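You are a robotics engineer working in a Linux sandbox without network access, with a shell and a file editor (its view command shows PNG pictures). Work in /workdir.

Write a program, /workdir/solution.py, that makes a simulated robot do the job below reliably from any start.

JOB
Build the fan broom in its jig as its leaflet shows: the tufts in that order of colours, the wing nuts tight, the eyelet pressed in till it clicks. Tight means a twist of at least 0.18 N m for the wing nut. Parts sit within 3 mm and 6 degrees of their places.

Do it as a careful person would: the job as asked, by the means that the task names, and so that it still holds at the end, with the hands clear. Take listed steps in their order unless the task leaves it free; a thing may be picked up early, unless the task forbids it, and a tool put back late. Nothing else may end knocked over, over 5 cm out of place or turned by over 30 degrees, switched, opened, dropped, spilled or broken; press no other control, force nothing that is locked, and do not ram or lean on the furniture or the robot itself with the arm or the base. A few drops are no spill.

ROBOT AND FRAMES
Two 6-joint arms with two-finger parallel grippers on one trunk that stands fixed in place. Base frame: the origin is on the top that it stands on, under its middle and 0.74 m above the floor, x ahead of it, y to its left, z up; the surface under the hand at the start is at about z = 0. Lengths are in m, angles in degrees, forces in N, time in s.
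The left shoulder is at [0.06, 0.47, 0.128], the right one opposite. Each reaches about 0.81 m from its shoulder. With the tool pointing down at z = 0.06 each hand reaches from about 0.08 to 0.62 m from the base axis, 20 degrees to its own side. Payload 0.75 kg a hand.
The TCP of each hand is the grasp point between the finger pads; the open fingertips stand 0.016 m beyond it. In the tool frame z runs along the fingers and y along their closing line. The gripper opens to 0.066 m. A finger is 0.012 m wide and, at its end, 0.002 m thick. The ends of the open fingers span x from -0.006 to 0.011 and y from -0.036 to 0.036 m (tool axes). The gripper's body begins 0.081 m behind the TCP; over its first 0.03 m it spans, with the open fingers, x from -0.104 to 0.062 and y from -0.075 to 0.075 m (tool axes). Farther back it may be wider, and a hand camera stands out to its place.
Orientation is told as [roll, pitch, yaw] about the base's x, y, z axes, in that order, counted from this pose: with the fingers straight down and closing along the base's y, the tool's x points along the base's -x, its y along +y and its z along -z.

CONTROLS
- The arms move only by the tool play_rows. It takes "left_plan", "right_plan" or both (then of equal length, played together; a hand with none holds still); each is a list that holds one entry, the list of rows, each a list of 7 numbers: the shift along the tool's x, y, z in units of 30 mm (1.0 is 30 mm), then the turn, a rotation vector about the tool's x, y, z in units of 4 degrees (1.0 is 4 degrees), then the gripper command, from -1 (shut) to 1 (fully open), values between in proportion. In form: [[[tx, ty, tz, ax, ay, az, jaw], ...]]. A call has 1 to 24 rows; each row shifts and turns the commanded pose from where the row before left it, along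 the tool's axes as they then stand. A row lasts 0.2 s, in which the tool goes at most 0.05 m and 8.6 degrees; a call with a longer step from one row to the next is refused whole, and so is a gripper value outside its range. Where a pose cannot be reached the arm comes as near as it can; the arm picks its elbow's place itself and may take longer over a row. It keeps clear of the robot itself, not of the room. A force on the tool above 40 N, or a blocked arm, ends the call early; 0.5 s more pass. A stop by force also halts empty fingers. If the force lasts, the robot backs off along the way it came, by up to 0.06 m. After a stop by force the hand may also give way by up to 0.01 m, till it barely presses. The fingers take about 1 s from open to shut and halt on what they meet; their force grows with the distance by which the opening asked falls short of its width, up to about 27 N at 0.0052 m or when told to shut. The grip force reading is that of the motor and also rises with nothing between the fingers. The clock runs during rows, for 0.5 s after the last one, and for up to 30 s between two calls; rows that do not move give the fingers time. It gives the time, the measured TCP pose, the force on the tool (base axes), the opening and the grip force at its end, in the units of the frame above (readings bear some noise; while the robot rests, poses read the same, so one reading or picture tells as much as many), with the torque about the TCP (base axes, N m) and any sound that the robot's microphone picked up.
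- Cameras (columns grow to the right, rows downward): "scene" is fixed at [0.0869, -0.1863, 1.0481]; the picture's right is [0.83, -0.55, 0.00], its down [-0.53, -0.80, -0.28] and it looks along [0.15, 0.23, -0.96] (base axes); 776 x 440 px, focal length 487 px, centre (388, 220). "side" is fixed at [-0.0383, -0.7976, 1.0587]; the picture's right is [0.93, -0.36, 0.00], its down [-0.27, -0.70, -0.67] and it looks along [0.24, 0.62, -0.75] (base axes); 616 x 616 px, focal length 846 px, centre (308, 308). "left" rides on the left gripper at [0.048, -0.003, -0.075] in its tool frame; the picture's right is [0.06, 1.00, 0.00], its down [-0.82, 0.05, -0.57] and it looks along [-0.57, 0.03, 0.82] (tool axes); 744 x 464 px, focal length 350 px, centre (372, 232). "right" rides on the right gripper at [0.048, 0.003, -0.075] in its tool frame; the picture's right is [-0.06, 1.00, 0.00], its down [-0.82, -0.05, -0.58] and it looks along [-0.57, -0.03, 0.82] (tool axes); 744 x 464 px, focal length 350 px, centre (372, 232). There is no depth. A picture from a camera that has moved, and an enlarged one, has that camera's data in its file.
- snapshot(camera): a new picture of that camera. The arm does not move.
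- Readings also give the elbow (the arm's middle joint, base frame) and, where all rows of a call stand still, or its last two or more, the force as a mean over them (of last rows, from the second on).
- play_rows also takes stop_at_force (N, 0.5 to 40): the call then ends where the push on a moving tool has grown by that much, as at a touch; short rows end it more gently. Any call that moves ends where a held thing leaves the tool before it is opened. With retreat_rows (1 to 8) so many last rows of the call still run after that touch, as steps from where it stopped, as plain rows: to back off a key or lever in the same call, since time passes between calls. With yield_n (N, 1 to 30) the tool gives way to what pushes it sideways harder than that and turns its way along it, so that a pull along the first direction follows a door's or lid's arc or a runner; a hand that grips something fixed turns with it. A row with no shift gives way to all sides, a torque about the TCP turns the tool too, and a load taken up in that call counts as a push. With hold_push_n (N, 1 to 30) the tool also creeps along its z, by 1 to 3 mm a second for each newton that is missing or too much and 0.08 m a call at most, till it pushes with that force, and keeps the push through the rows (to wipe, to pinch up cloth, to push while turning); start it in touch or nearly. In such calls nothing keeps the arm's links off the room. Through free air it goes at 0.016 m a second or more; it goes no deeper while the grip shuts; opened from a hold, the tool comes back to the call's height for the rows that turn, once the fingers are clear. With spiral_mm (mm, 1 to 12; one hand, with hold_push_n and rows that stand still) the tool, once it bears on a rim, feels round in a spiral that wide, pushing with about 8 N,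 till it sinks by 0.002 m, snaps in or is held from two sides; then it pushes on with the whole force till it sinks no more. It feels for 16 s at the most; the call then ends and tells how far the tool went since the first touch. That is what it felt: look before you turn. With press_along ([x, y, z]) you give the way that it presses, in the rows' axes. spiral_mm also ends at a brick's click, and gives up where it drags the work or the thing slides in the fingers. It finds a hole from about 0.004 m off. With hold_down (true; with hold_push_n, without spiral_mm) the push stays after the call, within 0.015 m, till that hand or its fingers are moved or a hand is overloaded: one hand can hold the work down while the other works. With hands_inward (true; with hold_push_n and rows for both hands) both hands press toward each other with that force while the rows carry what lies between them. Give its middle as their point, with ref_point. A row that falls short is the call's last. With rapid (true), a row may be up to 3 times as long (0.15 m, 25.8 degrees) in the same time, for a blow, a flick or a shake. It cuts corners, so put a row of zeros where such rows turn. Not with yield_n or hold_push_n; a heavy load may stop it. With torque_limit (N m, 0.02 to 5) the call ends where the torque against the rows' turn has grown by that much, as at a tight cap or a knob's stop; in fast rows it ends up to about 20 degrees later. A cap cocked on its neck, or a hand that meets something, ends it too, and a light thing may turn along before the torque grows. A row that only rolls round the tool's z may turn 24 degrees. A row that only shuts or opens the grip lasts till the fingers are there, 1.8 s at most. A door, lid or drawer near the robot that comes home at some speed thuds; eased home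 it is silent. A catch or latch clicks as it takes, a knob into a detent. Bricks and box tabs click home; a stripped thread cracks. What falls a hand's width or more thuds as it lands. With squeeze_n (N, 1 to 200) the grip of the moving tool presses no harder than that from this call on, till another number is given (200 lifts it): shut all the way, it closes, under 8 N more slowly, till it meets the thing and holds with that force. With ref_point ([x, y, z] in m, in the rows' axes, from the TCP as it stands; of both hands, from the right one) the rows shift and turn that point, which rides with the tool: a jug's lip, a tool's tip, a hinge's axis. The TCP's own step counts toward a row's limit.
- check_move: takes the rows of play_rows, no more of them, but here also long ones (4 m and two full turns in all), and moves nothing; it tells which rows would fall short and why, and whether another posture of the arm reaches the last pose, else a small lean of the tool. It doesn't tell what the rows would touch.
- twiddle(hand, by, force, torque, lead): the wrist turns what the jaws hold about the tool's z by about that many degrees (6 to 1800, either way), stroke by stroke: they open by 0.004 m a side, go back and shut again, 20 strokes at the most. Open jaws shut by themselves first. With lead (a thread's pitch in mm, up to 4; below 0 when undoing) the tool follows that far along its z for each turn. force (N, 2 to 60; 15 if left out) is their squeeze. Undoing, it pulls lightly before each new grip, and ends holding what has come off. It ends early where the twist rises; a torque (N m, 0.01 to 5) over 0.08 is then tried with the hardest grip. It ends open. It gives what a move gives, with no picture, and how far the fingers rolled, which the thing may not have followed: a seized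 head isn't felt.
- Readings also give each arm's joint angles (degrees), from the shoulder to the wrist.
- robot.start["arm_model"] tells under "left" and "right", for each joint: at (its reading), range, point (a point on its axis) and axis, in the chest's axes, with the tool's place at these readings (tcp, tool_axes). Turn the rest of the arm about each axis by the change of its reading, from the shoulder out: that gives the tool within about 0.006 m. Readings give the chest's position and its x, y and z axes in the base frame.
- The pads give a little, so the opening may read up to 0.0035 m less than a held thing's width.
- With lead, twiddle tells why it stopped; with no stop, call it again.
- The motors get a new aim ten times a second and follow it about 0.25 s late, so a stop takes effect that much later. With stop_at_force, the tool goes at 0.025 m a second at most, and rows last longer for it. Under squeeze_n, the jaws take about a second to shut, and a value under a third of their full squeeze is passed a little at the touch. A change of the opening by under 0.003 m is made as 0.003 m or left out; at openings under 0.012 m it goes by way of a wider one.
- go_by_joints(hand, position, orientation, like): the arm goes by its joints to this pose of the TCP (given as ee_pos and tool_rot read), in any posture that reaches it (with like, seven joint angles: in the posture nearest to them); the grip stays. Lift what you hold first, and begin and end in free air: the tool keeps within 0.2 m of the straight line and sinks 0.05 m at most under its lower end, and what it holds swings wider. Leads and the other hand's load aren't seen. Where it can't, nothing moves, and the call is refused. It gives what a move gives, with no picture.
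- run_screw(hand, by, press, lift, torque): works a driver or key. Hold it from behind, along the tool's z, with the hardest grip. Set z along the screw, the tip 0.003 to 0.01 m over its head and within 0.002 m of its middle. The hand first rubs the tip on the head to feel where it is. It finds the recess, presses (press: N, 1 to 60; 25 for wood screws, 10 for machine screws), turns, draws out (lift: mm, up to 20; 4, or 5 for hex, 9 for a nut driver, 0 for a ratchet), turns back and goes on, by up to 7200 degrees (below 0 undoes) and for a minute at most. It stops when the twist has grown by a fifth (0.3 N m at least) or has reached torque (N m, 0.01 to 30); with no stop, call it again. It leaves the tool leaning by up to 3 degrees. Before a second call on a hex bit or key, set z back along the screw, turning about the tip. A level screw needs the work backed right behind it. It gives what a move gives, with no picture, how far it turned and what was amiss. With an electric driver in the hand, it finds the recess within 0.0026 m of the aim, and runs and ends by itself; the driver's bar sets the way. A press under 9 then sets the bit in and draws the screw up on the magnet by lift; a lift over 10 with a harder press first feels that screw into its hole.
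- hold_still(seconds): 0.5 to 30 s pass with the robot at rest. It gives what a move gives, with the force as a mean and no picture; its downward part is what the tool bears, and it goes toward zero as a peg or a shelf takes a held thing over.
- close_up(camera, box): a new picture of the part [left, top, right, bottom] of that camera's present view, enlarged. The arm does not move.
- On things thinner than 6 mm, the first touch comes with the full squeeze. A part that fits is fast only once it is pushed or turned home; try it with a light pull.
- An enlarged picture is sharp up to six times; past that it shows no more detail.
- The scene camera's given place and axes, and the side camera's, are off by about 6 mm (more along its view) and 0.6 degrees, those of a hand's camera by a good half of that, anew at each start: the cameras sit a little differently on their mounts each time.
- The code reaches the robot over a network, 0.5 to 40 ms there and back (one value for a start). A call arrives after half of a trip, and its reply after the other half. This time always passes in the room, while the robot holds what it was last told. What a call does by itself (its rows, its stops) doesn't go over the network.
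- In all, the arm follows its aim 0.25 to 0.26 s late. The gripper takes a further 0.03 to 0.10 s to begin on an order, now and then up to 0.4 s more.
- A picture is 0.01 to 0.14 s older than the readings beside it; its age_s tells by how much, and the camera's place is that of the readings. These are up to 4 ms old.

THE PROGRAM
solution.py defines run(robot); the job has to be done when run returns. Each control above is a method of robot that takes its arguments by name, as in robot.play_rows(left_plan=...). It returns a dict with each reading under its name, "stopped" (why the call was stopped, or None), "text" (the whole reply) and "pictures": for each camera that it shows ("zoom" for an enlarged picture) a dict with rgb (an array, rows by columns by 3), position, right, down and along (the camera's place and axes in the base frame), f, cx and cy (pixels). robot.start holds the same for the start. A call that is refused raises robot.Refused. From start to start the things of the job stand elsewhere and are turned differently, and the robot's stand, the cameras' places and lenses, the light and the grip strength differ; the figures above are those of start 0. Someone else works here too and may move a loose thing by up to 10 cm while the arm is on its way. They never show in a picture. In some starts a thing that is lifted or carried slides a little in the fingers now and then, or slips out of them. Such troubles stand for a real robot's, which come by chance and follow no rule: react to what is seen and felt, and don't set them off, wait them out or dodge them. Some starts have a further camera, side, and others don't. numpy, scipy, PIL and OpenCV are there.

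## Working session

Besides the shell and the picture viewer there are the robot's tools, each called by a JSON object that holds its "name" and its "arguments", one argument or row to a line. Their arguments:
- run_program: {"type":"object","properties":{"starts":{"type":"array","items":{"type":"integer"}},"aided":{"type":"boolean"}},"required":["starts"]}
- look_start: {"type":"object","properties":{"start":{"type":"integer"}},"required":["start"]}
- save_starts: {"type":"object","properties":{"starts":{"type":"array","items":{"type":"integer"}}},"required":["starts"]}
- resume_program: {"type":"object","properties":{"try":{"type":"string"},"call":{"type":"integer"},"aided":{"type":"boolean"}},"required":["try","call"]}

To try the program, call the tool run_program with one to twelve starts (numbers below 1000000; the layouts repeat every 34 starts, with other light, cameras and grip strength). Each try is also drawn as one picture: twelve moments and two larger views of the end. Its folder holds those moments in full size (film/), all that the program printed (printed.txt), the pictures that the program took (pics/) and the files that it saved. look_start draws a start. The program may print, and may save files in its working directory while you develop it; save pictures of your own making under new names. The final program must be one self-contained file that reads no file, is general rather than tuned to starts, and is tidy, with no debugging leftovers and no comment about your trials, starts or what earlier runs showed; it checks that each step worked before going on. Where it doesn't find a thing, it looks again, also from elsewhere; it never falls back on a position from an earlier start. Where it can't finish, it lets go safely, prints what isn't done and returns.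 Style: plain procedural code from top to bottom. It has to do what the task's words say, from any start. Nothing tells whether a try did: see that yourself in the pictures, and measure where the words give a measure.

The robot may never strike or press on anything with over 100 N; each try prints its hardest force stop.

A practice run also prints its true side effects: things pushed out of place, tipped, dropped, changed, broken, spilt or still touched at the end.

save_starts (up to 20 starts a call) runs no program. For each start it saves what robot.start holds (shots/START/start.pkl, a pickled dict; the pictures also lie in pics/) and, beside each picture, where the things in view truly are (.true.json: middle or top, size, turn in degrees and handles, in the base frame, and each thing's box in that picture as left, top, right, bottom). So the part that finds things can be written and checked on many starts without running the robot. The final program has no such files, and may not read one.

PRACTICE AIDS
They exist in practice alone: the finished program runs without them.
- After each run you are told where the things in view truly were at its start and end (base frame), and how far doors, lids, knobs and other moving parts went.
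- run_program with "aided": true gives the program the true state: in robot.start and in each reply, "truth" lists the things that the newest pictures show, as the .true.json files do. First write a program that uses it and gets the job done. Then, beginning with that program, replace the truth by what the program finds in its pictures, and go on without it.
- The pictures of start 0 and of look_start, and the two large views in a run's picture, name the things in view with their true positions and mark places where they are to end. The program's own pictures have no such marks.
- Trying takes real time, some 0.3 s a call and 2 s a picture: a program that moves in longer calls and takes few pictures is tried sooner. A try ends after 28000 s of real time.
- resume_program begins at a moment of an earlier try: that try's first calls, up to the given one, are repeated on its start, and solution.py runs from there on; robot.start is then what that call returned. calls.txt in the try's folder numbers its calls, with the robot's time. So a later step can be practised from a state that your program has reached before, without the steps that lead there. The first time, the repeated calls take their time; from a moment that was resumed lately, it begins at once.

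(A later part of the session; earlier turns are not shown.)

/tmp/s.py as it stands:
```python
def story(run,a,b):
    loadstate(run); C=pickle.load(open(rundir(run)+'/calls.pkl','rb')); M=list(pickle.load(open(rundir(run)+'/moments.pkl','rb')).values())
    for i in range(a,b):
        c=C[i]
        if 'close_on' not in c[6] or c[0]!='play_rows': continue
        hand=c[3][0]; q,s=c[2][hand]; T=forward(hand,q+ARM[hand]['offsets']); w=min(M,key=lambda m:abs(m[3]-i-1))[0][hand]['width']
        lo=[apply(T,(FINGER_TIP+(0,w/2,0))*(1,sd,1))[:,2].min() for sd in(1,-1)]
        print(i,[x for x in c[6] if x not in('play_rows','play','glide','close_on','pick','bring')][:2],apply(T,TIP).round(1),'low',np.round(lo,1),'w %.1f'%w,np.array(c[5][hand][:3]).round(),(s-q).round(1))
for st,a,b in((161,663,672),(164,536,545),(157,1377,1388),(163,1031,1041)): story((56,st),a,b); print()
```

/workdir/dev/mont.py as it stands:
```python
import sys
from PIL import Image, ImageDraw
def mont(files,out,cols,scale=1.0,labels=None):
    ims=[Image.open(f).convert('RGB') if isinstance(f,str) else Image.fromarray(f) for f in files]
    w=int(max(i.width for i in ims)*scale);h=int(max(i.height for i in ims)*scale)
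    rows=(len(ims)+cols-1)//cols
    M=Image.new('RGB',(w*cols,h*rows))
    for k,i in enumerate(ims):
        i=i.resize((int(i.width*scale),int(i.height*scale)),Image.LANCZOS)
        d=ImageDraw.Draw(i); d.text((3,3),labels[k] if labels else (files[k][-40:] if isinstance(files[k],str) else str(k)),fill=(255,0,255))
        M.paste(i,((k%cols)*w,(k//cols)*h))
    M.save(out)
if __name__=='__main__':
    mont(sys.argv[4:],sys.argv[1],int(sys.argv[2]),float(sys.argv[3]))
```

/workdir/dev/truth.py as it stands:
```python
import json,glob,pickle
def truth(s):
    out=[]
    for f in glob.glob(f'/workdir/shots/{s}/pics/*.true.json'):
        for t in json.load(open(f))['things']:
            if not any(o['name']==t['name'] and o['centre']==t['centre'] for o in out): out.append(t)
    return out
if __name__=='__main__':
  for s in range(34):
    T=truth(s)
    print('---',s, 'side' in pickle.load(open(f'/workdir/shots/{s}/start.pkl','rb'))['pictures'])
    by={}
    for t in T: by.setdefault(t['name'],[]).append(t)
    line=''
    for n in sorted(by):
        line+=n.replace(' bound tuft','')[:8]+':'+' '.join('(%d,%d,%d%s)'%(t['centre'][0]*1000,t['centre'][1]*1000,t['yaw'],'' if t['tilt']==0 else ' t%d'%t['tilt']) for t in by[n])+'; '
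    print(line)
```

```bash
cd /workdir; cat src/h_handle.py
```

```text
# ---------------------------------------------------------------- picking up and putting down

# How high over its seat a part begins to go in, and how high it is let go.
SEATING = {'tuft': (13., .5), 'clamp': (21.3, 1.5), 'washer': (12.3, 5.5), 'nut': (4., -1.), 'eyelet': (10.5, 0.)}
# How far the plate and the clamp can move against the stock.
PLAY = np.array([1.5, 2, 1, 1.2, 1, .6])
# Where to aim, try by try, outward and sideways from the shoulder. A soft arm that presses down slides outward.
AIMS = ((-.2, 0), (-1.1, 0), (.8, 0), (-.2, 1), (-.2, -1), (-2, 0), (-1.1, 1.3), (-1.1, -1.3))


def name(part):
    return {BLUE: 'blue ', YELLOW: 'yellow ', RED: 'red ', GREEN: 'green ', None: ''}[part['colour']] + part['kind']


def offset(part, pose, other):
    """How far the part's middle lies off between two of its poses, and how far it is turned."""
    return norm(middle_of(part, pose) - middle_of(part, other)), norm(untwist(inv(pose) @ other)[3:])


def close_look(hand, part, pose, margin):
    return take_close(hand, apply(pose, part['model']['points']), margin)


def clear_look(hand, part, margin):
    """A close look at a loose part, without what may stand between it and the camera."""
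    pic = close_look(hand, part, part['pose'], margin)
    sight = np.vstack([apply(part['pose'], part['model']['points']), pic['pose'][:3, 3]])
    bodies = [apply(ROOM['jig'], corners) for corners, _ in jig_solids()]
    return without(pic, [body for body in bodies if (beyond(faces(body), sight).min(0) < -4).all()], 1.5)


def forget(part, reason):
    """Note that the part is not where it was thought to be; it is sought again where it was last seen for sure."""
    part.update(last=middle_of(part) if part['last'] is None else part['last'], pose=None, done=False, moves=0)
    rebuild_jig()
    raise Trouble(f'the {name(part)} {reason}')


def find_again(hand, part):
    """Look for the part about where it should lie."""
    pic, middle = clear_look(hand, part, 22), middle_of(part)
    if part['kind'] in METAL:
        score, _, pose = recognise(pic, middle, 16, [part])
        unmoved, share = refit(pic, part, [2.5], 3)
        pose = unmoved if share > max(.7, score - .25) else pose if score > .9 else unmoved if share > .6 else None
    else:
        pose = fit_coloured(pic, part, part['pose'])
    if pose is None:
        ROOM['mistakes'].append((part['kind'], middle))
        forget(part, 'was not where it had been seen')
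    part['pose'] = min(alike(part, levelled(part, pose)), key=lambda same: offset(part, same, part['pose'])[1])
    part['last'], ROOM['failed searches'] = None, 0


def pick(hand, part, hold):
    """Take hold of the part and lift it; tells whether it lay as planned."""
    arm, planned = ARM[hand], part['pose']
    take_turn(hand)
    arm['jaw'] = FULL_OPEN
    travel(hand, stand_off(planned @ hold['pose']))
    find_again(hand, part)
    moved = max(offset(part, planned, part['pose']))
    before, now = (effort(hand, pose @ hold['pose'], hold['opening'], obstacles(part)) for pose in (planned, part['pose']))
    if moved > 14 or (moved > 3 and now > before + 3):
        return False
    arm['jaw'] = min(FULL_OPEN, hold['opening'] + 14)
    go(hand, shift(z=HOVER) @ part['pose'] @ hold['pose'], 20, 1.5)
    pic = clear_look(hand, part, 8)
    pose, share = refit(pic, part, (2, 4), 1)
    if len(outline(part['model'], pic, part['pose'])[0]) < 30:
        pose = part['pose']
    elif share < .25:
        forget(part, 'was gone when the hand came down')
    if not close_on(hand, pose @ hold['pose'], hold):
        back_off(hand, hold['opening'])
        raise Trouble(f'the fingers missed the {name(part)}')
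    held = inv(tool(hand)) @ pose
    arm.update(part=part, hold=hold)
    note_held(hand, shift(y=-apply(held @ hold['pose'], hold['pinch'])[1]) @ held)
    slide(hand, shift(z=20) @ tool(hand), 7)
    check_hold(hand)
    return True


def close_on(hand, goal, hold):
    """Bring the fingers round a part and shut them; tells whether they hold it."""
    jaws(hand, hold['opening'])
    poised = shift(z=2.5 * hold['touches']) @ goal
    slide(hand, shift(z=3) @ poised, 5)
    settle(hand, poised, .8, 3)
    if hold['touches']:
        touch_down(hand, goal)
    relax(hand, .3 * hold['touches'])
    if apply(tool(hand), TIP)[2] > apply(goal, TIP)[2] + 4.5:
        return False
    jaws(hand, 0)
    return hold['width'] - 5 < ARM[hand]['width'] < hold['width'] + 1


def note_held(hand, held):
    corners = apply(held, np.vstack(ARM[hand]['part']['pieces'])[::2])
    ARM[hand].update(held=held, load=np.c_[corners, np.zeros(len(corners))])


def is_holding(hand):
    return ARM[hand]['part'] is not None and ARM[hand]['width'] > ARM[hand]['hold']['width'] - 6


def look_in_hand(hand):
    """See how the part sits in the fingers, for it may have slid; tells whether it was made out."""
    arm, part = ARM[hand], ARM[hand]['part']
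    if not is_holding(hand):
        raise Trouble(f'the {name(part)} slipped out of the fingers')
    pic = close_look(hand, part, tool(hand) @ arm['held'], 10)
    pose = track(pic, part, pic['tool'] @ arm['held'], pic['tool'] @ shift(*arm['hold']['pinch']))
    if pose is not None:
        note_held(hand, inv(pic['tool']) @ pose)
    return pose is not None


def check_hold(hand):
    """Make sure that the part sits in the fingers about as it should."""
    arm = ARM[hand]
    if not look_in_hand(hand) or lean(arm['hold']['pose'] @ arm['held']) > 22:
        raise Trouble(f'the {name(arm["part"])} sits askew in the fingers')


def track(pic, part, known, pinch):
    """The pose of a held part, which can only have slid and turned about the pinch, or None."""
    reaches = np.array((3, 1.5, .7, 0) if part['kind'] in METAL else (9, 6, 3, 0)) * pic['f'] / 100
    expected, best = max(len(outline(part['model'], pic, known)[0]), 25), (.33, None)
    rolls = (0, -13, 13) if part['kind'] == 'nut' else (0,)
    for x, z, angle, rolled in itertools.product((0, -5, 5), (0, 4), (0, -15, 15, -35, 35, -55, 55), rolls):
        guess = pinch @ shift(x, 0, z) @ turn('y', angle) @ inv(pinch) @ known @ turn('z', rolled)
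        pose, share, count = fit_model(part['model'], pic, guess, (3, .5, 1.5, 1.5, 6, 2), reaches, pinch)[:3]
        best = max(best, (min(share, count / expected) - .12 * bool(x or z or angle), pose), key=lambda fit: fit[0])
        if best[0] > .62:
            break
    return best[1]


def back_off(hand, opening):
    """Let go, lift the fingers clear and draw the hand back."""
    jaws(hand, opening)
    ARM[hand].update(load=np.zeros((0, 4)), part=None)
    pose = tool(hand)
    up, back = straight(hand, pose, shift(z=HOVER) @ pose, 10), joints_for(hand, stand_off(pose))
    path = up + [back] if up and back is not None else straight(hand, pose, pose @ shift(z=-45), 10) or raised(hand, pose)
    if path:
        glide(hand, path)
    jaws(hand, FULL_OPEN)


def put_down(hand, release):
    """Set the held part down on the table in this pose."""
    arm, part = ARM[hand], ARM[hand]['part']
    travel(hand, shift(z=15) @ release @ inv(arm['held']))
    check_hold(hand)
    goal = shift(z=-.5) @ release @ inv(arm['held'])
    slide(hand, shift(z=4) @ goal, 4)
    slide(hand, goal, 2)
    part.update(pose=tool(hand) @ arm['held'], moves=part['moves'] + 1)
    back_off(hand, arm['hold']['opening'])
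    find_again(hand, part)


def put_aside(hand):
    """Put what the hand holds back where it lay on the table, or else at the handiest free place."""
    arm, part = ARM[hand], ARM[hand]['part']
    solids = obstacles(part)
    rests = [(0, part['pose'])] if floor_of(part, part['pose']) == 0 else []
    rests += [(8, rest) for rest in resting_places(part, [hand], tool(hand)[:3, 3], solids + seated_hulls(PARTS))]
    poses = [(detour + cost + rise, shift(z=rise) @ release) for rise in (0, 3, 6, 12) for detour, rest in rests
             for cost, release in releases(part, rest)]
    for held in (arm['held'], inv(arm['hold']['pose'])):
        release = easiest([(0, hand, dict(arm['hold'], pose=inv(held)))], poses, solids)[3]
        if release is not None:
            travel(hand, shift(z=15) @ release @ inv(held))
            slide(hand, release @ inv(held), 3)
            break
    part['pose'] = tool(hand) @ arm['held']
    back_off(hand, arm['hold']['opening'])


def recover():
    """After a trouble, put down what a hand still holds, or note where it fell."""
    for hand in HANDS:
        arm, part = ARM[hand], ARM[hand]['part']
        if part is not None:
            jaws(hand, 0)
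            if is_holding(hand):
                put_aside(hand)
            else:
                part.update(last=middle_of(part, tool(hand) @ arm['held']), pose=None)
                arm.update(load=np.zeros((0, 4)), part=None)


# ---------------------------------------------------------------- fitting the parts into the jig

def look_at_seat(hand, seat, guess):
    """The stock's pose as the hand's camera has it, about this seat; the stock has some play in its jig."""
    pic, part = take(hand), ARM[hand]['part']
    for piece in part['pieces'] if part else ():
        hide(pic, pic['tool'] @ ARM[hand]['held'], piece, 5)
    doubt, middle = np.r_[3, 3, 2, .5, .5, .5, PLAY / 2], shift(*seat[:3, 3])
    fits = (fit_model(ROOM['model'], pic, guess, doubt, reaches, guess @ middle, play=ROOM['play'])
            for reaches in ((4, 3, 3), (8, 4, 3), (14, 8, 4, 3)))
    pose, share, _, _, found = max(fits, key=lambda fit: fit[1] - .02 * norm((fit[0] @ middle - guess @ middle)[:3, 3]))
    if share < .4:
        return guess
    ROOM['play'] = np.clip(found, -PLAY, PLAY)
    return pose


def find_mark(hand, jig):
    """How far the stud or the hole that the held part is meant for lies off its place."""
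    part = ARM[hand]['part']
    if part['kind'] == 'eyelet':
        top, model = HANDLE_TOP, make_model([(prism(circle(6.5, corners=32), HANDLE_TOP - .02, HANDLE_TOP), HOLE)], .5, BROWN)
    else:
        top, model = STUD_TOP, make_model([(stud_solid(STUD_TOP - 8, corners=24), STEEL)], .5, DULL)
    place = jig @ shift(*(STUDS[1] if part['kind'] == 'clamp' else part['seat'][:2, 3]))
    pic = take_close(hand, apply(place, model['points']), 8)
    score, pose = next(match_outline(pic, model, [place], apply(place, (0, 0, top)), 3.5, 12, .15), (0, None))
    return shift(*(inv(place) @ pose)[:2, 3]) if score > .45 else np.eye(4)


def look_past(hand, seat):
    """Hold the part beside and over its seat, so that the camera sees that; gives the stock's pose and the seat in it."""
    arm, part = ARM[hand], ARM[hand]['part']
    above = ROOM['jig'] @ shift(0, 30 * (part['kind'] == 'clamp'), SEATING[part['kind']][0]) @ seat @ inv(arm['held'])
    back = -np.r_[above[:2, 0], 0] * (part['kind'] != 'tuft')
    poses = [shift(*(back * way + (0, 0, height))) @ above for way, height in ((24, 17), (14, 24), (0, 36), (0, 17))]
    pivot = flat(*poses[2][:2, 3], bearing(hand, above[:3, 3]), poses[2][2, 3])
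    poses += [pivot @ turn('y', -leaning) @ inv(pivot) @ poses[2] for leaning in range(2, 15, 2)]
    travel(hand, within_reach(hand, poses))
    check_hold(hand)
    jig = look_at_seat(hand, seat, ROOM['jig'])
    return jig, seat if part['kind'] == 'tuft' else find_mark(hand, jig) @ seat


def held_off(hand, pose, q=None):
    """How far the held part's foot is from where it would be in this pose, and how far it is turned from it."""
    arm = ARM[hand]
    now, foot = forward(hand, (arm['q'] if q is None else q) + arm['offsets']) @ arm['held'], (0, MIDDLE[arm['part']['kind']][1], 0)
    return np.r_[apply(now, foot) - apply(pose, foot), wrap(heading(now) - heading(pose))]


def sink(hand, goal, drop):
    """Let the held part down by so much, towards a pose.

    Friction spoils every turning back, so shoulder and elbow only go on as they went; waist and wrist make up for the miss.
    """
    arm, steering = ARM[hand], np.eye(6)[[0, 4, 5]]
    end = inverse(hand, shift(z=-drop) @ tool(hand)) - arm['offsets']
    miss, *others = (held_off(hand, goal, q)[[0, 1, 3]] for q in (end, *(end + steering)))
    step = end - arm['q'] - .7 * np.clip(miss @ inv(others - miss), (-.6, -1.2, -3), (.6, 1.2, 3)) @ steering
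    sent = inverse(hand, arm['sent'])
    lead = np.clip((sent - arm['q']) * np.sign(step), FRICTION, 3 * FRICTION) * np.clip(step / FINE, -1, 1)
    sent[[0, 5]] = (arm['q'] + lead)[[0, 5]]
    play(hand, [forward(hand, sent + step)])


def lower(hand, goal):
    """Lower the held part step by step, till it has come to this pose or sticks."""
    lag, left = 0, held_off(hand, goal)[2]
    while left > .8 and lag < 6:
        drop = np.clip(left, 1.5, 2.5)
        sink(hand, goal, drop)
        before, left = left, held_off(hand, goal)[2]
        lag = max(0, lag + drop - (before - left))


def try_seat(hand, seat, aim):
    """One try at getting the held part into its seat; gives the stock's pose and the seat in it, or None.

    A tuft is let down short of its slot's end, or of the clamp if that is on already, and then pushed in.
    """
    arm, part = ARM[hand], ARM[hand]['part']
    entry, release = SEATING[part['kind']]
    jig, seat = look_past(hand, seat)
    short = seat @ shift(y=41 if seated('clamp') else 4) if part['kind'] == 'tuft' else seat
    aimed = shift(*apply(turn('z', bearing(hand, tool(hand)[:3, 3])), (*aim, 0)))

    def straight_by(height):
        return shift(z=height) @ tool(hand)

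    slide(hand, within_reach(hand, (shift(z=entry + height) @ jig @ short @ inv(arm['held']) for height in (21, 16, 11, 7))), 8)
    slide(hand, straight_by(-5), 2.5)
    lower(hand, aimed @ shift(z=entry + 6) @ jig @ short)
    check_hold(hand)
    lower(hand, aimed @ shift(z=entry - 5) @ jig @ short)
    doubtful = not look_in_hand(hand) and part['kind'] == 'washer'
    height = held_off(hand, jig @ short)[2]
    if doubtful or height > entry - 2.3 or lean(tool(hand) @ arm['held']) > 12:
        slide(hand, straight_by(entry + 7 - height), 4)
        return None
    if release < entry - 6:
        lower(hand, straight_by(release - height) @ arm['held'])
    if part['kind'] == 'tuft':
        slide(hand, shift(z=release) @ jig @ seat @ shift(y=-3) @ inv(arm['held']), 2)
    return jig, seat


def insert(hand, planned):
    """Bring the held part to its seat, in about the planned pose, and let go there; tells whether it sits."""
    arm, part = ARM[hand], ARM[hand]['part']
    seat = shift(z=-SEATING[part['kind']][1]) @ inv(ROOM['jig']) @ planned
    jig, seat = next(filter(None, (try_seat(hand, seat, aim) for aim in AIMS)), (None, None))
    if jig is None:
        raise Trouble(f'the {name(part)} would not go in')
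    part.update(last=middle_of(part, jig @ seat), pose=None)
    back_off(hand, min(arm['hold']['opening'], arm['hold']['width'] + 11))
    return check_seat(part, seat, jig, itertools.chain([hand], views_of(part['last'], 130, (60, -60), 2)))


def binding_off(pic, part, seat):
    """How far the outer end of a tuft's binding lies off its place, along the slot of this seat."""
    along, angle = np.meshgrid(np.arange(41, 80, .5), np.radians(np.arange(-40, 41, 10)))
    pixels = project(pic, np.stack([6.8 * np.sin(angle), along, 6.8 * np.cos(angle)], -1), seat)[0]
    bound = (likeness(sample(pic['rgb'], np.clip(pixels, -9, 9999)), part['colour'], .2) > .4).mean(0) > .3
    return along[0, np.cumsum(bound - .5).argmax()] - 59.7 if in_view(pic, pixels).mean() > .8 else np.inf


def find_in_seat(pic, part, seat):
    """The pose of a part that is in this seat or close to it, or None. A nut may be turned any way, and screwed down."""
    if part['kind'] in METAL:
        is_nut = part['kind'] == 'nut'
        seat, yaws = seat @ shift(z=-2.7 * is_nut), range(0, 180, 10 if is_nut else 180)
        matches = match_outline(pic, part['model'], [seat @ turn('z', yaw) for yaw in yaws], middle_of(part, seat), 6, 28, .45)
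        guesses = [max(matches, key=lambda match: match[0], default=(0, seat))[1]]
        guesses += [seat @ flat(0, 0, heading(inv(seat) @ guesses[0]) + yaw, z) for yaw in yaws[::2] for z in (-3, 3) if is_nut]
        pose, share = max((fit_part(pic, part, guess, 1.5, 2 - is_nut) for guess in guesses), key=lambda fit: fit[1])
        return pose if share > .35 + .05 * is_nut else None
    if part['kind'] == 'tuft' and seated('clamp'):
        return seat if -4 < binding_off(pic, part, seat) < 19 else None
    return fit_coloured(pic, part, seat, height=.7)


def sits(part, pose, seat):
    """Whether the part, seen in this pose, is in the seat. A metal part is on its stud or in its hole, or else well off."""
    miss = middle_of(part, pose) - middle_of(part, seat)
    if part['kind'] in METAL:
        return norm(miss[:2]) < 4 and miss[2] < 4 and lean(pose) < 7
    return norm(miss) < 2.2 and offset(part, pose, seat)[1] < 4


def check_seat(part, seat, jig, views):
    """See whether the part sits in its seat, from these views till it is seen there, and if so make it a part of the jig."""
    for hand in views:
        jig = look_at_seat(hand, seat, jig)
        pose = find_in_seat(close_look(hand, part, jig @ seat, 12 if part['kind'] in METAL else 15), part, jig @ seat)
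        if pose is not None:
            part.update(pose=ROOM['jig'] @ inv(jig) @ pose, done=sits(part, pose, jig @ seat))
        if part['done']:
            break
    rebuild_jig()
    return part['done']


def claim_seat(part, point):
    """A lost part may have dropped into a free seat at this point; then that seat becomes its own."""
    for other in PARTS:
        place = middle_of(other, ROOM['jig'] @ other['seat'])
        if name(other) == name(part) and not other['done'] and norm((place - point)[:2]) < 18:
            if check_seat(part, other['seat'], ROOM['jig'], views_of(place, 130, (0, 60, -60), 3)):
                part['seat'], other['seat'] = other['seat'], part['seat']
            return


def inspect(part):
    """Look from two sides at a part that lies so near other things that it may have fallen onto them."""
    middle, reach = middle_of(part), 35 if part['kind'] in METAL else 130
    if distance(obstacles(part), np.array([(*middle[:2], 6)]))[0] < reach:
        around = middle + prism(circle(reach * .8, corners=4), 0, 35)
        pics = [take_close(hand, around, 5) for hand in views_of(np.r_[middle[:2], 20], 170, (75, -75, 0), 2)]
        pose = fit_fallen(pics, part) if pics else None
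        part['pose'] = part['pose'] if pose is None else levelled(part, pose)


def find_lost(part):
    """Look for a part in the seat where it was last seen, if it was at one, then around there and everywhere."""
    if part['last'] is not None:
        claim_seat(part, part['last'])
    if part['pose'] is None:
        if not search([part], part['last']):
            raise Trouble(f'the {name(part)} was not found')
        inspect(part)
        claim_seat(part, middle_of(part))


def rebuild_jig():
    """The jig's model with the parts that sit in it."""
    solids = jig_solids()
    for part in (part for part in PARTS if part['done']):
        if part['kind'] == 'clamp':
            solids += [(apply(part['seat'], corners), material) for corners, material in part['solids']]
        else:
            solids += [(apply(inv(ROOM['jig']) @ part['pose'], piece), UNSURE) for piece in part['pieces']]
    ROOM['model'] = make_model(solids, 3)


def bring(part, aside=False):
    """One move of a part, to its seat or to a better place on the table; tells whether that was all that is needed."""
    if part['pose'] is None:
        find_lost(part)
    if part['done']:
        return True
    release = shift(z=SEATING[part['kind']][1]) @ ROOM['jig'] @ part['seat']
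    seats = [release @ turn('z', angle) for angle in range(0, 360, 15 if part['kind'] in METAL else 360)]
    move = plan(part, seats, aside)
    if move is None:
        ROOM['mistakes'].append((part['kind'], middle_of(part)))
        forget(part, 'lies where no hand can take it')
    hand, hold, part['pose'], goal, seating = move
    working_at = part['pose']
    try:
        if not pick(hand, part, hold):
            return False
        working_at = goal
        if seating:
            return insert(hand, goal)
        put_down(hand, goal)
        return aside
    except Trouble:
        ROOM['misses'].append((hand, working_at @ hold['pose']))
        raise
```

```bash
cd /workdir; cat src/i_finish.py; cat dev/hook.py
```

```text
# ---------------------------------------------------------------- tightening the nuts and pressing the eyelet home

NUT_START, NUT_HOME = 51., 45.3
FORK, FORK_OPEN = 22., 50.
STROKE_END, WRIST_END = 100., 168.


def wrist_angle(hand):
    return SIGN[hand] * ARM[hand]['q'][5]


def over(hand, point, leaning):
    """The tool with the middle of its axis at a point, leaning towards its shoulder, the wrist at its middle."""
    return shift(*point) @ pointing(bearing(hand, point), -leaning)


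def working_lean(point):
    """The hand that reaches a point most nearly from straight above, and how far it has to lean."""
    for leaning in range(0, 31, 2):
        for hand in sorted(HANDS, key=lambda hand: norm(point[:2] - shoulder(hand)[:2])):
            q = joints_for(hand, over(hand, point, leaning) @ shift(z=-TIP[2] - 30))
            if q is not None and q[2] > 40:
                return hand, leaning
    raise Trouble('no hand reaches a nut from above')


def look_at_nut(hand, part):
    """The nut's pose on its stud as the hand's camera has it, and its height over the jig."""
    jig = look_at_seat(hand, part['seat'], ROOM['jig'])
    pose = find_in_seat(close_look(hand, part, jig @ part['seat'], 12), part, jig @ part['seat'])
    if pose is None:
        forget(part, 'was not seen on its stud')
    part['pose'] = ROOM['jig'] @ inv(jig) @ pose
    return pose, (inv(jig) @ pose)[2, 3]


def rolled(hand, pose, angle):
    """The pose with the wrist turned to this angle."""
    return pose @ turn('z', angle - SIGN[hand] * joints_for(hand, pose)[5])


def centre_fork(hand, centre, beside=0.):
    """Bring the wrist's axis onto the nut's, or so far beside it, and leave the arm at rest there."""
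    settle(hand, rolled(hand, centre, wrist_angle(hand)) @ shift(beside), .9, 4)
    relax(hand)


def feels_tight(hand, centre):
    """Turn slowly, with both fingers on the wings, till the twist is reached twice at the same place."""
    stops = []
    while len(stops) < 5:
        roll(hand, -12)
        centre_fork(hand, centre, -2.5)
        if 'torque' not in (roll(hand, min(72, WRIST_END - wrist_angle(hand)), 3, torque_limit=.27) or ''):
            return False
        stops.append(wrist_angle(hand))
        if len(stops) > 1 and abs(stops[-1] - stops[-2]) < 6:
            return True
    return False


def fork_on(part, wrist):
    """Lower the open fingers on either side of a nut's wings, the wrist within 90 degrees of this angle.

    Gives the hand and its pose on the nut's axis.
    """
    stud = ROOM['jig'] @ shift(*part['seat'][:2, 3])
    hand, leaning = working_lean(apply(stud, (0, 0, 53)))
    height = 60 + leaning / 10
    take_turn(hand)
    ARM[hand]['jaw'] = FULL_OPEN
    travel(hand, over(hand, apply(stud, (0, 0, height)), leaning) @ shift(z=7 - TIP[2] - 30))
    pose, foot = look_at_nut(hand, part)
    centre = over(hand, apply(pose, (0, 0, height - foot)), leaning) @ shift(z=7 - TIP[2])
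    along = rolled(hand, centre, wrap(heading(inv(rolled(hand, centre, 0)) @ pose) - wrist, 180) + wrist)
    ARM[hand]['jaw'] = FORK_OPEN
    slide(hand, along @ shift(z=-30))
    slide(hand, along, 6)
    return hand, centre


def tighten(part):
    """Spin a nut down with the fingers as a fork beside its wings, and make it tight; tells whether it is."""
    hand, centre = fork_on(part, -10)
    for _ in range(18):
        centre_fork(hand, centre)
        jaws(hand, FORK)
        stop = 'askew' if ARM[hand]['width'] > FORK + 3 else roll(hand, STROKE_END - wrist_angle(hand), 9, torque_limit=.1)
        if stop:
            break
        roll(hand, -20)
        jaws(hand, FORK_OPEN)
        roll(hand, -180)
    tight = 'torque' in (stop or '') and feels_tight(hand, centre)
    roll(hand, -20)
    back_off(hand, FORK_OPEN)
    return look_at_nut(hand, part)[1] < NUT_HOME + 1.8 and tight


def loosen(part):
    """Undo a nut by about a turn."""
    part['fast'] = False
    hand, centre = fork_on(part, 75)
    for step in (5, 9, 9):
        centre_fork(hand, centre)
        jaws(hand, FORK)
        roll(hand, -30, 9)
        centre_fork(hand, centre, -2.5)
        roll(hand, -STROKE_END - max(wrist_angle(hand), -40), step)
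        roll(hand, 20)
        jaws(hand, FORK_OPEN)
        roll(hand, 180)
    back_off(hand, FORK_OPEN)


def press_home(part):
    """Press on the eyelet's head with the fingertips till it clicks; tells whether it did."""
    if 'snap' in ROOM['heard'] or 'click' in ROOM['heard']:
        return True
    hand, leaning = working_lean(apply(part['pose'], (0, 0, 21)))
    arm, touching = ARM[hand], shift(-TIP[0], 0, -TIP[2])
    take_turn(hand)
    arm['jaw'] = FULL_OPEN
    travel(hand, over(hand, apply(part['pose'], (0, 0, 21)), leaning) @ touching @ shift(z=-25))
    pose, share = fit_part(close_look(hand, part, part['pose'], 8), part, part['pose'], 2)
    if share < .35:
        forget(part, 'was not seen in its hole')
    top = over(hand, apply(pose, (0, 0, 21)), leaning) @ touching
    jaws(hand, 14)
    go(hand, top @ shift(z=-2), 8, .6)
    play_rows(hand, [row(hand, np.zeros(6))] * 14, hold_push_n=30)
    resync(hand)
    for depth in (14, 18, 23):
        if 'snap' not in ROOM['heard'] and 'click' not in ROOM['heard']:
            play(hand, [arm['sent'] @ shift(z=depth)], depth / 3)
            resync(hand)
    back_off(hand, 14)
    return 'snap' in ROOM['heard'] or 'click' in ROOM['heard']


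# ---------------------------------------------------------------- keeping the tufts in their slots

CREEP, STRAW_END = 2., 167.


def tuft_views(tufts, offs):
    """Views of the whole fan from three sides, then of each tuft that has not been seen; gives the hand each time."""
    yield from views_of(apply(ROOM['jig'], (0, 130, 30)), 200, (0, 70, -70), 3)
    for k, part in enumerate(tufts):
        for hand in views_of(apply(ROOM['jig'] @ part['seat'], (0, 60, 0)), 170, (0, 70, -70), 2 * int(offs[k] == np.inf)):
            yield hand


def stray_tufts():
    """The tufts that lie off the ends of their slots as seen from every side; each notes by how much."""
    tufts = seated('tuft')
    offs = np.full(len(tufts), np.inf)
    for hand in tuft_views(tufts, offs):
        jig = look_at_seat(hand, JIG_MIDDLE, ROOM['jig'])
        pic = take_close(hand, np.array([apply(jig @ part['seat'], (0, 60, 0)) for part in tufts]), 30)
        seen = np.array([binding_off(pic, part, jig @ part['seat']) for part in tufts])
        seen -= np.clip(np.median(seen), -2.2, -.4)
        np.copyto(offs, seen, where=np.abs(seen) < np.abs(offs))
        if np.abs(offs).max() < CREEP:
            break
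    for part, off in zip(tufts, offs):
        part['off'] = off
    allowed = CREEP + .5 * any(nut['fast'] for nut in seated('nut'))
    return [part for part in tufts if (allowed <= part['off'] < np.inf or part['off'] < -4) and part['pushes'] < 4]


def straw_pushes():
    """Ways to stand the shut fingers 5 mm beyond the end of a tuft's straw."""
    fingers = finger_points(0)[:, :3]
    for aside, yaw, pitch, roll in itertools.product((0, -11, 11), (0, 180), range(-32, 33, 8), range(-32, 33, 8)):
        pose = shift(aside, 0, -5) @ pointing(yaw, pitch, roll) @ shift(*-TIP)
        nearest = apply(pose, fingers[fingers[:, 2] > TIP[2] - 10])[:, 1].min()
        cost = abs(aside) / 4 + max(0, 20 * pose[1, 2])
        yield make_hold(shift(y=STRAW_END + 5 - nearest) @ pose, (0, STRAW_END, 0), 0, 0, cost, False)


def push_in(part):
    """Push on the straw of a tuft that has crept outward, till it is back at the end of its slot."""
    crept = ROOM['jig'] @ part['seat'] @ shift(y=part['off'])
    for _, hand, push, _ in usable(list(straw_pushes()), [crept], obstacles(part))[:1]:
        take_turn(hand)
        ARM[hand]['jaw'] = 0.
        travel(hand, stand_off(crept @ push['pose']))
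        go(hand, crept @ push['pose'], 10, 1.5)
        slide(hand, crept @ shift(y=-part['off'] - 7 - 2 * part['pushes']) @ push['pose'], 2)
        slide(hand, crept @ push['pose'], 6)
        back_off(hand, 0)


def mend_tufts():
    """Push back the tufts that the work has shaken outward, and note those that are gone; tells whether all were in place.

    A tight nut pinches the tufts near it, so the nearest one is loosened first.
    """
    astray = stray_tufts() if seated('tuft') else []
    for part in astray[:1]:
        tight = [nut for nut in seated('nut') if nut['fast']]
        if tight:
            loosen(min(tight, key=lambda nut: apart(nut['seat'], part['seat'])))
    for part in astray:
        part['pushes'] += 1
        if not (0 < part['off'] < 19 and seated('clamp')):
            forget(part, 'is no longer in its slot')
        push_in(part)
    return not astray


# ---------------------------------------------------------------- the job

TUFTS = ((0, BLUE), (-1, YELLOW), (1, YELLOW), (-2, RED), (2, RED), (-3, GREEN), (3, GREEN))


def list_parts():
    """The parts in the leaflet's order, each with its seat in the jig."""
    parts = [make_part('tuft', colour, turn('z', -slot * SLOT_PITCH) @ shift(0, SLOT_END + .2, 27)) for slot, colour in TUFTS]
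    parts.append(make_part('clamp', seat=shift(z=FAN_TOP)))
    parts += [make_part(kind, seat=shift(*stud, z)) for kind, z in (('washer', CLAMP_TOP), ('nut', NUT_START)) for stud in STUDS]
    return parts + [make_part('eyelet', seat=shift(*EYE_HOLE, 19.5))]


def advance(part):
    """Seat a part or, if it sits, make it fast; tells whether that worked."""
    if not part['done']:
        ROOM['heard'] = ''
        return bring(part)
    part['fast'] = tighten(part) if part['kind'] == 'nut' else press_home(part)
    return part['fast']


def unfinished():
    return [part for part in PARTS if not (part['done'] and part['fast'])]


def keep_trying(tries, step, *arguments):
    """Repeat a step till it has worked; gives None, or why it did not."""
    reason = 'the tries are used up'
    for _ in range(tries):
        try:
            recover()
            if step(*arguments):
                return None
        except Trouble as trouble:
            reason = str(trouble)
    return reason


def build():
    """Do the steps in order; gives None, or why the next one cannot be done."""
    search(PARTS)
    for part in PARTS:
        if is_in_the_way(part):
            keep_trying(5, bring, part, True)
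    for _ in range(4 * len(PARTS)):
        reason = keep_trying(14, advance, unfinished()[0])
        if not reason:
            keep_trying(5, mend_tufts)
        if reason or not unfinished():
            return reason
    return 'the parts do not stay in their places'


def run(robot):
    PARTS[:] = list_parts()
    try:
        set_up(robot)
        reason = build()
    except Trouble as trouble:
        reason = str(trouble)
    for step in (recover, lambda: park('left'), lambda: park('right')):
        try:
            step()
        except Trouble as trouble:
            print(f'While clearing the hands: {trouble}.')
    left = unfinished() + [part for part in seated('tuft') if abs(part['off']) > 3]
    print(f'Not done: {", ".join(map(name, left))}; {reason or "not at the end of its slot"}.' if left else 'The broom is built.')

# ================= DEV HOOKS =================
import pickle as _pk, time as _time, sys as _sys, os as _os, re as _re
LOG=[]; CALLS=[]; _T0=_time.time()
np.set_printoptions(precision=2,suppress=True,linewidth=200)
_call=call
def call(control,**a):
    if _time.time()-_T0>CAP_REAL+400: say('CAP TROUBLE time'); raise Cap()
    moment(); t=_time.time(); reply=_call(control,**a)
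    if control=='close_up' and 'keys' not in _W: _W['keys']=say('KEYS',list(reply))
    ROOM['after']={h:(ARM[h]['sent'],ARM[h]['jaw']) for h in HANDS}
    ROOM['t']=reply.get('t',ROOM.get('t',0)); ROOM['reply']=reply
    if 'truth' in reply: ROOM['truth']=reply['truth']; watch(reply['truth'])
    CALLS.append((control,_time.time()-t,{h:(ARM[h]['q'].copy(),inverse(h,ARM[h]['sent'])) for h in HANDS},[k[:-5] for k in a if k.endswith('_plan')],reply.get('stopped'),{h:reply.get(h+'_contact_force',[0]*3)+reply.get(h+'_ft_torque',[0]*3) for h in HANDS},_stack()))
    if reply.get('stopped'): say('STOP',reply['stopped'][:110],_stack()[:3])
    for k in reply:
        if 'out of reach' in k: say('SHORT',k[:5],str(reply[k])[:90],_stack()[:5])
    for l in reply.get('text','').splitlines():
        if l.startswith('heard'): say(l)
    return reply
_W={}
def watch(T):
    if not seated('clamp') or not seated('tuft') and _W.get('n',0)>30: return
    ch=[]
    for t in T:
        c=np.array(t['centre'])*1000; k=None
        if 'tuft' in t['name']:
            d=apply(inv(ROOM['jig']),c); k=round(np.degrees(np.arctan2(d[0],d[1]))/12)
        elif 'stock' in t['name'] or 'clamp' in t['name']: k=t['name'][:5]
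        if k is None: continue
        if k not in _W: _W[k]=[c,c]
        if norm(c-_W[k][1])>(1.2 if isinstance(k,int) else .9):
            _W[k][1]=c; d=c-_W[k][0]; ch.append((k,d[:2].round().astype(int).tolist(),*(['r%.1f'%(d[:2]@polar(1,12*k))] if isinstance(k,int) else [t['yaw']]),*(['tilt%d'%t['tilt']] if t['tilt'] else [])))
    if ch: _W['n']=_W.get('n',0)+1; say('WATCH',ch,_stack()[1:4])
_LOGF=open('log.txt','w')
def say(*a): print('[%d t%.0f p%d]'%(len(CALLS),ROOM.get('t',0),len(LOG)),*a,flush=True,file=_LOGF)
def _stack():
    f=_sys._getframe(2); tag=[]
    while f and len(tag)<7:
        if f.f_code.co_name not in('traced','_run') and f.f_code.co_name[0]!='<': tag.append(f.f_code.co_name)
        f=f.f_back
    return tag
_prepare=prepare
def prepare(camera,raw):
    pic=_prepare(camera,raw); r=dict(raw); r['rgb']=cv2.imencode('.jpg',np.asarray(raw['rgb']),[cv2.IMWRITE_JPEG_QUALITY,96,cv2.IMWRITE_JPEG_SAMPLING_FACTOR,cv2.IMWRITE_JPEG_SAMPLING_FACTOR_444])[1]
    LOG.append(dict(camera=camera,raw=r,pose=pic['pose'],gains=CAMERA[camera]['gains'],stack=_stack(),call=len(CALLS),truth=ROOM.get('truth'),
        arm={k:v for k,v in ARM[camera].items() if k!='part'} if camera in HANDS else None,jig=ROOM.get('jig'),fits=[]))
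    pic['log']=LOG[-1]
    return pic
_fit=fit_model
def fit_model(model,pic,guess,doubt,reaches,frame=None,edges=outline,play=()):
    pics=[pic]; out=_fit(model,pic,guess,doubt,reaches,frame,edges,play); fr=guess if frame is None else frame
    name=next(((p['kind'],p['colour']) for p in PARTS if p['model']['planes'] is model.get('planes')),('jig',None)); who=_stack()
    for pic in pics:
        if 'log' in pic: pic['log']['fits'].append(dict(name=name,who=who[:2],guess=guess,pose=out[0],share=out[1],points=model['points']))
    if 'set_up' not in who and 'look_at_nut' not in who[:2] and 'look_at_seat' not in who[:2] and 'track' not in who and 'recognise' not in who and 'fit_both' not in who and not (name[0]=='nut' and 'find_in_seat' in who): say('  fit',who[who[0]=='fit_part'],name[0],'%.2f'%out[1],out[2],untwist(inv(fr)@out[0]@inv(guess)@fr).round(1),*([out[4].round(1)] if len(play) else []))
    return out
def trace(name,show):
    f=globals().get(name)
    if f is None: return
    def traced(*a,**k):
        t=_time.process_time()
        try: out=f(*a,**k)
        except Trouble as e: say(name,'TROUBLE',e); raise
        s=show(out,*a,**k)
        if s is not None: say(name,*s,*(['cpu %.1f'%(_time.process_time()-t)] if _time.process_time()-t>2 else []))
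        return out
    globals()[name]=traced
def where(p): return None if p['pose'] is None else (middle_of(p).round().astype(int).tolist(),round(heading(p['pose'])),round(lean(p['pose'])))
trace('recognise',lambda o,pic,point,r,parts:(o[1],'%.2f'%o[0],point.round()) if o[0]>.6 else None)
trace('scan',lambda o,cam,cells:(cam,'missing',[p['kind'] for p in PARTS if p['pose'] is None]))
trace('search',lambda o,parts,near=None:(o,[(p['kind'],where(p)) for p in parts]))
def _tt(part):
    w={'clamp':'bar'}.get(part['kind'],name(part).replace(' tuft',''))
    T=[t for t in ROOM.get('truth') or [] if w in t['name']]; m=(ROOM['jig']@part['seat'])[:2,3]
    T=sorted(T,key=lambda t:norm(np.array(t['centre'][:2])*1000-m))[:1]
    return [(np.round(np.array(t['centre'])*1000).astype(int).tolist(),t['yaw'],t['tilt'],t.get('foot_top_z')) for t in T]
trace('plan',lambda o,part,seats,aside=False:('TROUBLE no plan',where(part)) if o is None else ('=====',name(part),where(part),o[0],'seat' if o[4] else 'rest %s'%o[3][:2,3].round(),'w%d/%d'%(o[1]['width'],o[1]['opening']),'lean %d,%d'%(lean(o[2]@o[1]['pose']),lean(o[3]@o[1]['pose'])),'cost %.0f'%ROOM.get('plan cost',0)))
trace('pick',lambda o,hand,part,hold:(o,'width %.1f'%ARM[hand]['width']))
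trace('find_again',lambda o,hand,part:(where(part),))
def _rt(hand,v): return apply(turn('z',-bearing(hand,tool(hand)[:3,3])),v).round(1)
trace('sink',lambda o,hand,goal,drop:(' ',round(drop,1),_rt(hand,held_off(hand,goal)[:3])))
trace('lower',lambda o,hand,goal:(_rt(hand,held_off(hand,goal)[:3]),untwist(inv(goal)@tool(hand)@ARM[hand]['held'])[3:].round(1)))
trace('look_at_seat',lambda o,hand,seat,guess:(['%.2f'%f['share'] for f in LOG[-1]['fits']],(o@seat-guess@seat)[:3,3].round(1),ROOM['play'].round(1)))
_BO=[]
trace('binding_off',lambda o,pic,part,seat:_BO.append(round(float(o),1)))
def _bo(o): s=list(_BO); _BO.clear(); return (s,*(['ASTRAY',[(PARTS.index(p) if 0 else [q is p for q in PARTS].index(True),round(p['off'],1)) for p in o]] if o else []))
trace('stray_tufts',_bo)
trace('inspect',lambda o,part:(where(part),part['pose'][2,:3].round(2),_near(part)))
trace('fit_both',lambda o,pics,part,pose:(middle_of(part,pose).round(),'->',middle_of(part,o[0]).round(),'%.2f'%o[1]))
trace('claim_seat',lambda o,part,point:(part['done'],) if part['done'] else None)
trace('push_in',lambda o,part:(round(part['off'],1),'w %.1f'%min(ARM[h]['width'] for h in HANDS)))
trace('loosen',lambda o,part:(where(part),_tt(part)))
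def _near(part):
    w={'clamp':'bar'}.get(part['kind'],name(part).replace(' tuft',''))
    c=apply(part['pose'],{'tuft':(0,83.5,0),'clamp':(0,86,4.5),'eyelet':(0,0,10.5)}.get(part['kind'],MIDDLE[part['kind']]))
    T=sorted([t for t in ROOM.get('truth') or [] if w in t['name']],key=lambda t:norm(np.array(t['centre'])*1000-c))[:1]
    return [('err',(c-np.array(t['centre'])*1000).round().astype(int).tolist(),t['yaw'],t['tilt']) for t in T]
trace('try_seat',lambda o,hand,seat,aim:(bool(o),aim))
trace('find_mark',lambda o,hand,jig:(o[:2,3].round(1),))
trace('check_seat',lambda o,part,seat,jig,views:(o,'unseen' if part['pose'] is None else untwist(inv(ROOM['jig']@seat)@part['pose']).round(1),_tt(part)))
trace('look_at_nut',lambda o,hand,part:('foot %.1f'%o[1],'yaw %.0f'%heading(o[0]),_tt(part)))
trace('roll',lambda o,hand,angle,step=24.,**k:('%.0f'%angle,k,'at %.1f'%wrist_angle(hand),'w %.1f'%ARM[hand]['width'],ROOM['reply'][hand+'_contact_force']) if k else None)
def _held(hand):
    part=ARM[hand]['part']; p=tool(hand)@ARM[hand]['held']; w={'clamp':'bar'}.get(part['kind'],name(part).replace(' tuft',''))
    c=apply(p,{'tuft':(0,83.5,0),'clamp':(0,86,4.5),'eyelet':(0,0,10.5)}.get(part['kind'],MIDDLE[part['kind']]))
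    T=sorted([t for t in ROOM.get('truth') or [] if w in t['name']],key=lambda t:norm(np.array(t['centre'])*1000-c))[:1]
    tl=np.degrees(np.arcsin(abs(p[2,1]))) if part['kind']=='tuft' else lean(p)
    return [('err',(c-np.array(t['centre'])*1000).round().astype(int).tolist(),'tilt %.0f/%d'%(tl,t['tilt'])) for t in T]
_lih=look_in_hand
def look_in_hand(hand):
    old=ARM[hand]['held']; ok=_lih(hand); pin=shift(*ARM[hand]['hold']['pinch']); d=untwist(inv(pin)@ARM[hand]['held']@inv(old)@pin)
    say('held',[s for s in _stack() if s not in('check_hold','look_in_hand')][:1],d[[0,2,4]].round(1),'SLID' if max(abs(d[0]),abs(d[2]),abs(d[4])/3)>2.2 else '','%.2f/%d'%(max(f['share'] for f in LOG[-1]['fits']),len(LOG[-1]['fits'])),'' if ok else 'UNSEEN',_held(hand)); return ok
for _n in('tighten','press_home','feels_tight','put_aside','put_down','insert','bring','look_in_hand','travel','check_hold'): trace(_n,(lambda o,*a,**k:(o,)) if _n in('tighten','press_home','feels_tight','put_aside') else lambda o,*a,**k:None)
MOMENTS={}
def moment():
    arms={h:dict(ARM[h]) for h in HANDS}
    for h,(s,j) in ROOM.get('after',{}).items(): arms[h].update(sent=s,jaw=j)
    idx={h:[i for i,p in enumerate(PARTS) if p is arms[h].get('part')] for h in HANDS}
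    MOMENTS['%.2f'%ROOM.get('t',0)]=(arms,{k:v for k,v in ROOM.items() if k not in('robot','reply','truth')},[dict(p) for p in PARTS],len(CALLS),idx,{c:dict(v) for c,v in CAMERA.items()})
def dump():
    moment(); _pk.dump(MOMENTS,open('moments.pkl','wb'))
    _pk.dump(LOG,open('log.pkl','wb')); _pk.dump(CALLS,open('calls.pkl','wb'))
    _pk.dump((ARM,{k:v for k,v in ROOM.items() if k not in('robot','reply')},CAMERA,PARTS),open('state.pkl','wb'))
    say('real %.0f s, in calls %.0f s'%(_time.time()-_T0,sum(c[1] for c in CALLS)))
START=int((_re.findall(r'start(\d+)',_os.getcwd()) or [-1])[-1])
def tell_truth(word):
    J=[t for t in ROOM.get('truth') or [] if word in t['name']]
    h=ROOM.get('near'); J=[t for t in J if h is None or norm(np.array(t['centre'][:2])*1000-h)<40]
    say('TRUTH',[(t['name'][:6],t['centre'],t['yaw'],t['tilt'],t['foot_top_z']) for t in J])
def restore(robot,run=None):
    if not robot.start.get('t',0)>0: return False
    import glob
    for f in sorted(glob.glob('/workdir/runs/%s_start%d/moments.pkl'%('%03d'%run if run else '*',START)))[::-1]:
        M=_pk.load(open(f,'rb')); k=min(M,key=lambda k:abs(float(k)-robot.start['t']))
        if abs(float(k)-robot.start['t'])<.45: break
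    else: raise Exception('no moment %s'%robot.start['t'])
    a,r,p,n,idx,cams=M[k]
    ARM.update(a); ROOM.update(r,robot=robot,reply=robot.start); PARTS[:]=p; CALLS[:]=[('x',0,None,[],None)]*n; CAMERA.update(cams)
    for q in PARTS: q.update({k:v for k,v in make_part(q['kind'],q['colour']).items() if k in('solids','model','pieces')})
    for h in HANDS: ARM[h]['part']=PARTS[idx[h][0]] if idx[h] else None
    for q,n in zip(PARTS,list_parts()): q.update(seat=n['seat'],fast=q['fast'] or n['fast']); q.setdefault('off',0.); q.setdefault('pushes',0); q.setdefault('moves',0)
    ROOM.setdefault('misses',[]); ROOM.setdefault('failed searches',0); ROOM['play']=np.r_[ROOM.get('play',[]),np.zeros(6)][:6]; rebuild_jig(); lay_out_room()
    say('restored from',f); return True

class Cap(BaseException): pass
_advance=advance; _TRIES={}
def advance(part):
    k=id(part); _TRIES[k]=_TRIES.get(k,0)+1
    if _TRIES[k]>CAP_TRIES+5*(part['kind']=='nut') or _time.time()-_T0>CAP_REAL: say('CAP TROUBLE capped'); raise Cap()
    return _advance(part)
CAP_TRIES,CAP_REAL=6,7500
```

```bash
cd /workdir; cp -r src src_056; grep -n "leaflet" src/*.py | cut -c1-170; awk 'length>132{print FILENAME": "FNR": "length}' src/*.py; ls runs | grep -E "^05[2-6]" | tr '\n' ' '; cat dev/sub.py; cat dev/lib.py | head -60
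```

```text
src/d_arm.py:344:    jig, leaflet = ROOM['jig'], ROOM['jig'] @ ROOM['leaflet']
src/d_arm.py:349:    walls = [apply(jig, block(-900, 900, 718, 1000, -10, 900)), apply(leaflet, block(200, 400, -1000, 1000, -10, 900))]
src/d_arm.py:351:    ROOM['tall'] = [faces(solid) for solid in mast + bases + walls + [apply(leaflet, stand), other_work]]
src/e_calib.py:153:def find_leaflet(pics):
src/e_calib.py:154:    """Where the leaflet stands beside the jig: its white sheet is brighter than all around it."""
src/e_calib.py:183:    """Find the jig and the leaflet, and learn how far the arms and their cameras are off."""
src/e_calib.py:185:                 'model': make_model(jig_solids(), 3), 'play': np.zeros(6), 'jig': flat(360, -90, 0), 'leaflet': shift(150, 95)})
src/e_calib.py:213:    leaflet = find_leaflet(pics)
src/e_calib.py:214:    ROOM['leaflet'] = ROOM['leaflet'] if leaflet is None else leaflet
src/i_finish.py:219:    """The parts in the leaflet's order, each with its seat in the jig."""
src/f_search.py: 108: 139
src/f_search.py: 179: 133
src/f_search.py: 186: 134
src/f_search.py: 334: 137
052_start102 052_start103 052_start105 052_start108 052_start110 052_start113 052_start116 052_start119 052_start121 052_start123 052_start129 052_start131 053_start129 054_start129 055_start138 055_start140 055_start141 055_start143 055_start145 055_start146 055_start148 055_start149 055_start151 055_start152 055_start154 055_start156 056_start157 056_start158 056_start159 056_start160 056_start161 056_start163 056_start164 056_start166 056_start167 056_start169 056_start170 056_start171 def sub(f,a,b,n=1):
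    f='/workdir/'+f; s=open(f).read(); assert s.count(a)>=1,(f,a); open(f,'w').write(s.replace(a,b) if n==0 else s.replace(a,b,n))
def redef(f,name,text):
    import re
    f='/workdir/'+f; s=open(f).read(); m=re.search(r'^def %s\(.*?(?=^\S|\Z)'%name,s,re.S|re.M); assert m,name
    body=m.group(0); tail=body[len(body.rstrip('\n')):]
    open(f,'w').write(s[:m.start()]+(text.strip('\n')+tail if text.strip() else '')+s[m.end():])
_sub,_redef=sub,redef
def _p(f): return f if '/' in f else 'src/%s.py'%f
def sub(f,a,b,n=1): _sub(_p(f),a,b,n)
def redef(f,name,text): _redef(_p(f),name,text)
import glob,sys,pickle,time,os
sys.path.insert(0,'/workdir/dev')
for _f in sorted(glob.glob('/workdir/src/[a-y]_*.py')): exec(compile(open(_f).read(),_f,'exec'))
from mont import mont
from truth import truth
np.set_printoptions(precision=2,suppress=True,linewidth=200)
def start(s): return pickle.load(open(f'/workdir/shots/{s}/start.pkl','rb'))
def u8(a): return np.clip(a,0,255).astype(np.uint8)
def overlay(pic,model,pose,s=2,im=None,col=(0,255,0),edges=None):
    if im is None: im=cv2.resize(u8(pic['rgb']),None,fx=s,fy=s,interpolation=cv2.INTER_CUBIC)
    P=model['points'][(edges or outline)(model,pic,pose)[0]]
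    for u,v in project(pic,P,pose)[0]: cv2.circle(im,(int(u*s*16)-8,int(v*s*16)-8),16,col,-1,cv2.LINE_AA,4)
    return im
def true_jig(s):
    T=truth(s); w=[t for t in T if t['name']=='broom stock']
    c=w[0]['centre'] if w else {14:(.335,-.075),19:(.335,-.025)}[s]
    return flat(c[0]*1000,c[1]*1000-15,0)
def rundir(n): return glob.glob(f'/workdir/runs/{n:03d}_*')[0] if isinstance(n,int) else '/workdir/runs/%03d_start%d'%n
def loadlog(n):
    L=pickle.load(open(rundir(n)+'/log.pkl','rb'))
    for l in L: l['raw']['rgb']=cv2.imdecode(l['raw']['rgb'],1)
    return L
def loadstate(n):
    a,r,c,p=pickle.load(open(rundir(n)+'/state.pkl','rb')); ARM.update(a); ROOM.update(r); CAMERA.update(c); PARTS[:]=p
    for q in PARTS: q.update({k:v for k,v in make_part(q['kind'],q['colour']).items() if k in('solids','model','pieces')})
    ROOM['model']=make_model(jig_solids(),3)
def repic(l):
    if l['arm']: ARM[l['camera']].update(l['arm'])
    CAMERA.setdefault(l['camera'],dict(pose=l['pose']))['gains']=l['gains']
    pic=prepare(l['camera'],l['raw']); pic['pose']=l['pose']
    return pic
COLS=dict(red=RED,yellow=YELLOW,green=GREEN,blue=BLUE)
def tpose(t):
    n=t['name'].split()[-1]; x,y,z=np.array(t['centre'])*1000; a=t['yaw']
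    if n=='nut': return flat(x,y,a,7)@turn('x',90)@shift(z=-10) if t['tilt']>45 else flat(x,y,a,z-10)
    if n=='washer': return flat(x,y,0,12)
    if n=='eyelet': return flat(x,y,0,0)
    if n=='bar': return flat(x,y,a+90)@shift(0,-86)
    return flat(x,y,a+90,7)@shift(0,-83.5)
def true_parts(s):
    out=[]
    for t in truth(s%34):
        n=t['name'].split()[-1]
        if n in('nut','washer','eyelet','bar','tuft'):
            p=dict(_PT.setdefault((n,t['name']),None) or make_part({'bar':'clamp'}.get(n,n),COLS.get(t['name'].split()[0]))); _PT[n,t['name']]=dict(p); p['pose']=tpose(t); out.append(p)
    return out
_PT={}
def say(*a): print(*a)
def scatter(series,w=300,h=240,title='',lim=None):
    im=np.full((h,w,3),255,np.uint8); X=np.concatenate([s[0] for s in series]); Y=np.concatenate([s[1] for s in series])
    x0,x1,y0,y1=lim or (X.min(),X.max()+1e-9,Y.min(),Y.max()+1e-9)
    f=lambda x,y:(int(8+(x-x0)/(x1-x0)*(w-16)),int(h-8-(y-y0)/(y1-y0)*(h-16)))
    cv2.line(im,f(x0,0),f(x1,0),(200,200,200)); cv2.line(im,f(0,y0),f(0,y1),(200,200,200))
    for (xs,ys),c in zip(series,[(220,0,0),(0,150,0),(0,0,220),(0,0,0),(200,120,0),(150,0,150)]*5):
        for x,y in zip(xs,ys): cv2.circle(im,f(x,y),2,c,-1)
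    cv2.putText(im,title+' x%.2f..%.2f y%.2f..%.2f'%(x0,x1,y0,y1),(2,10),0,.35,(0,0,0)); cv2.rectangle(im,(0,0),(w-1,h-1),(0,0,0))
    return im
_MOM={}
def at_moment(run,l):
    if run not in _MOM: _MOM[run]=list(pickle.load(open(rundir(run)+'/moments.pkl','rb')).values())
```

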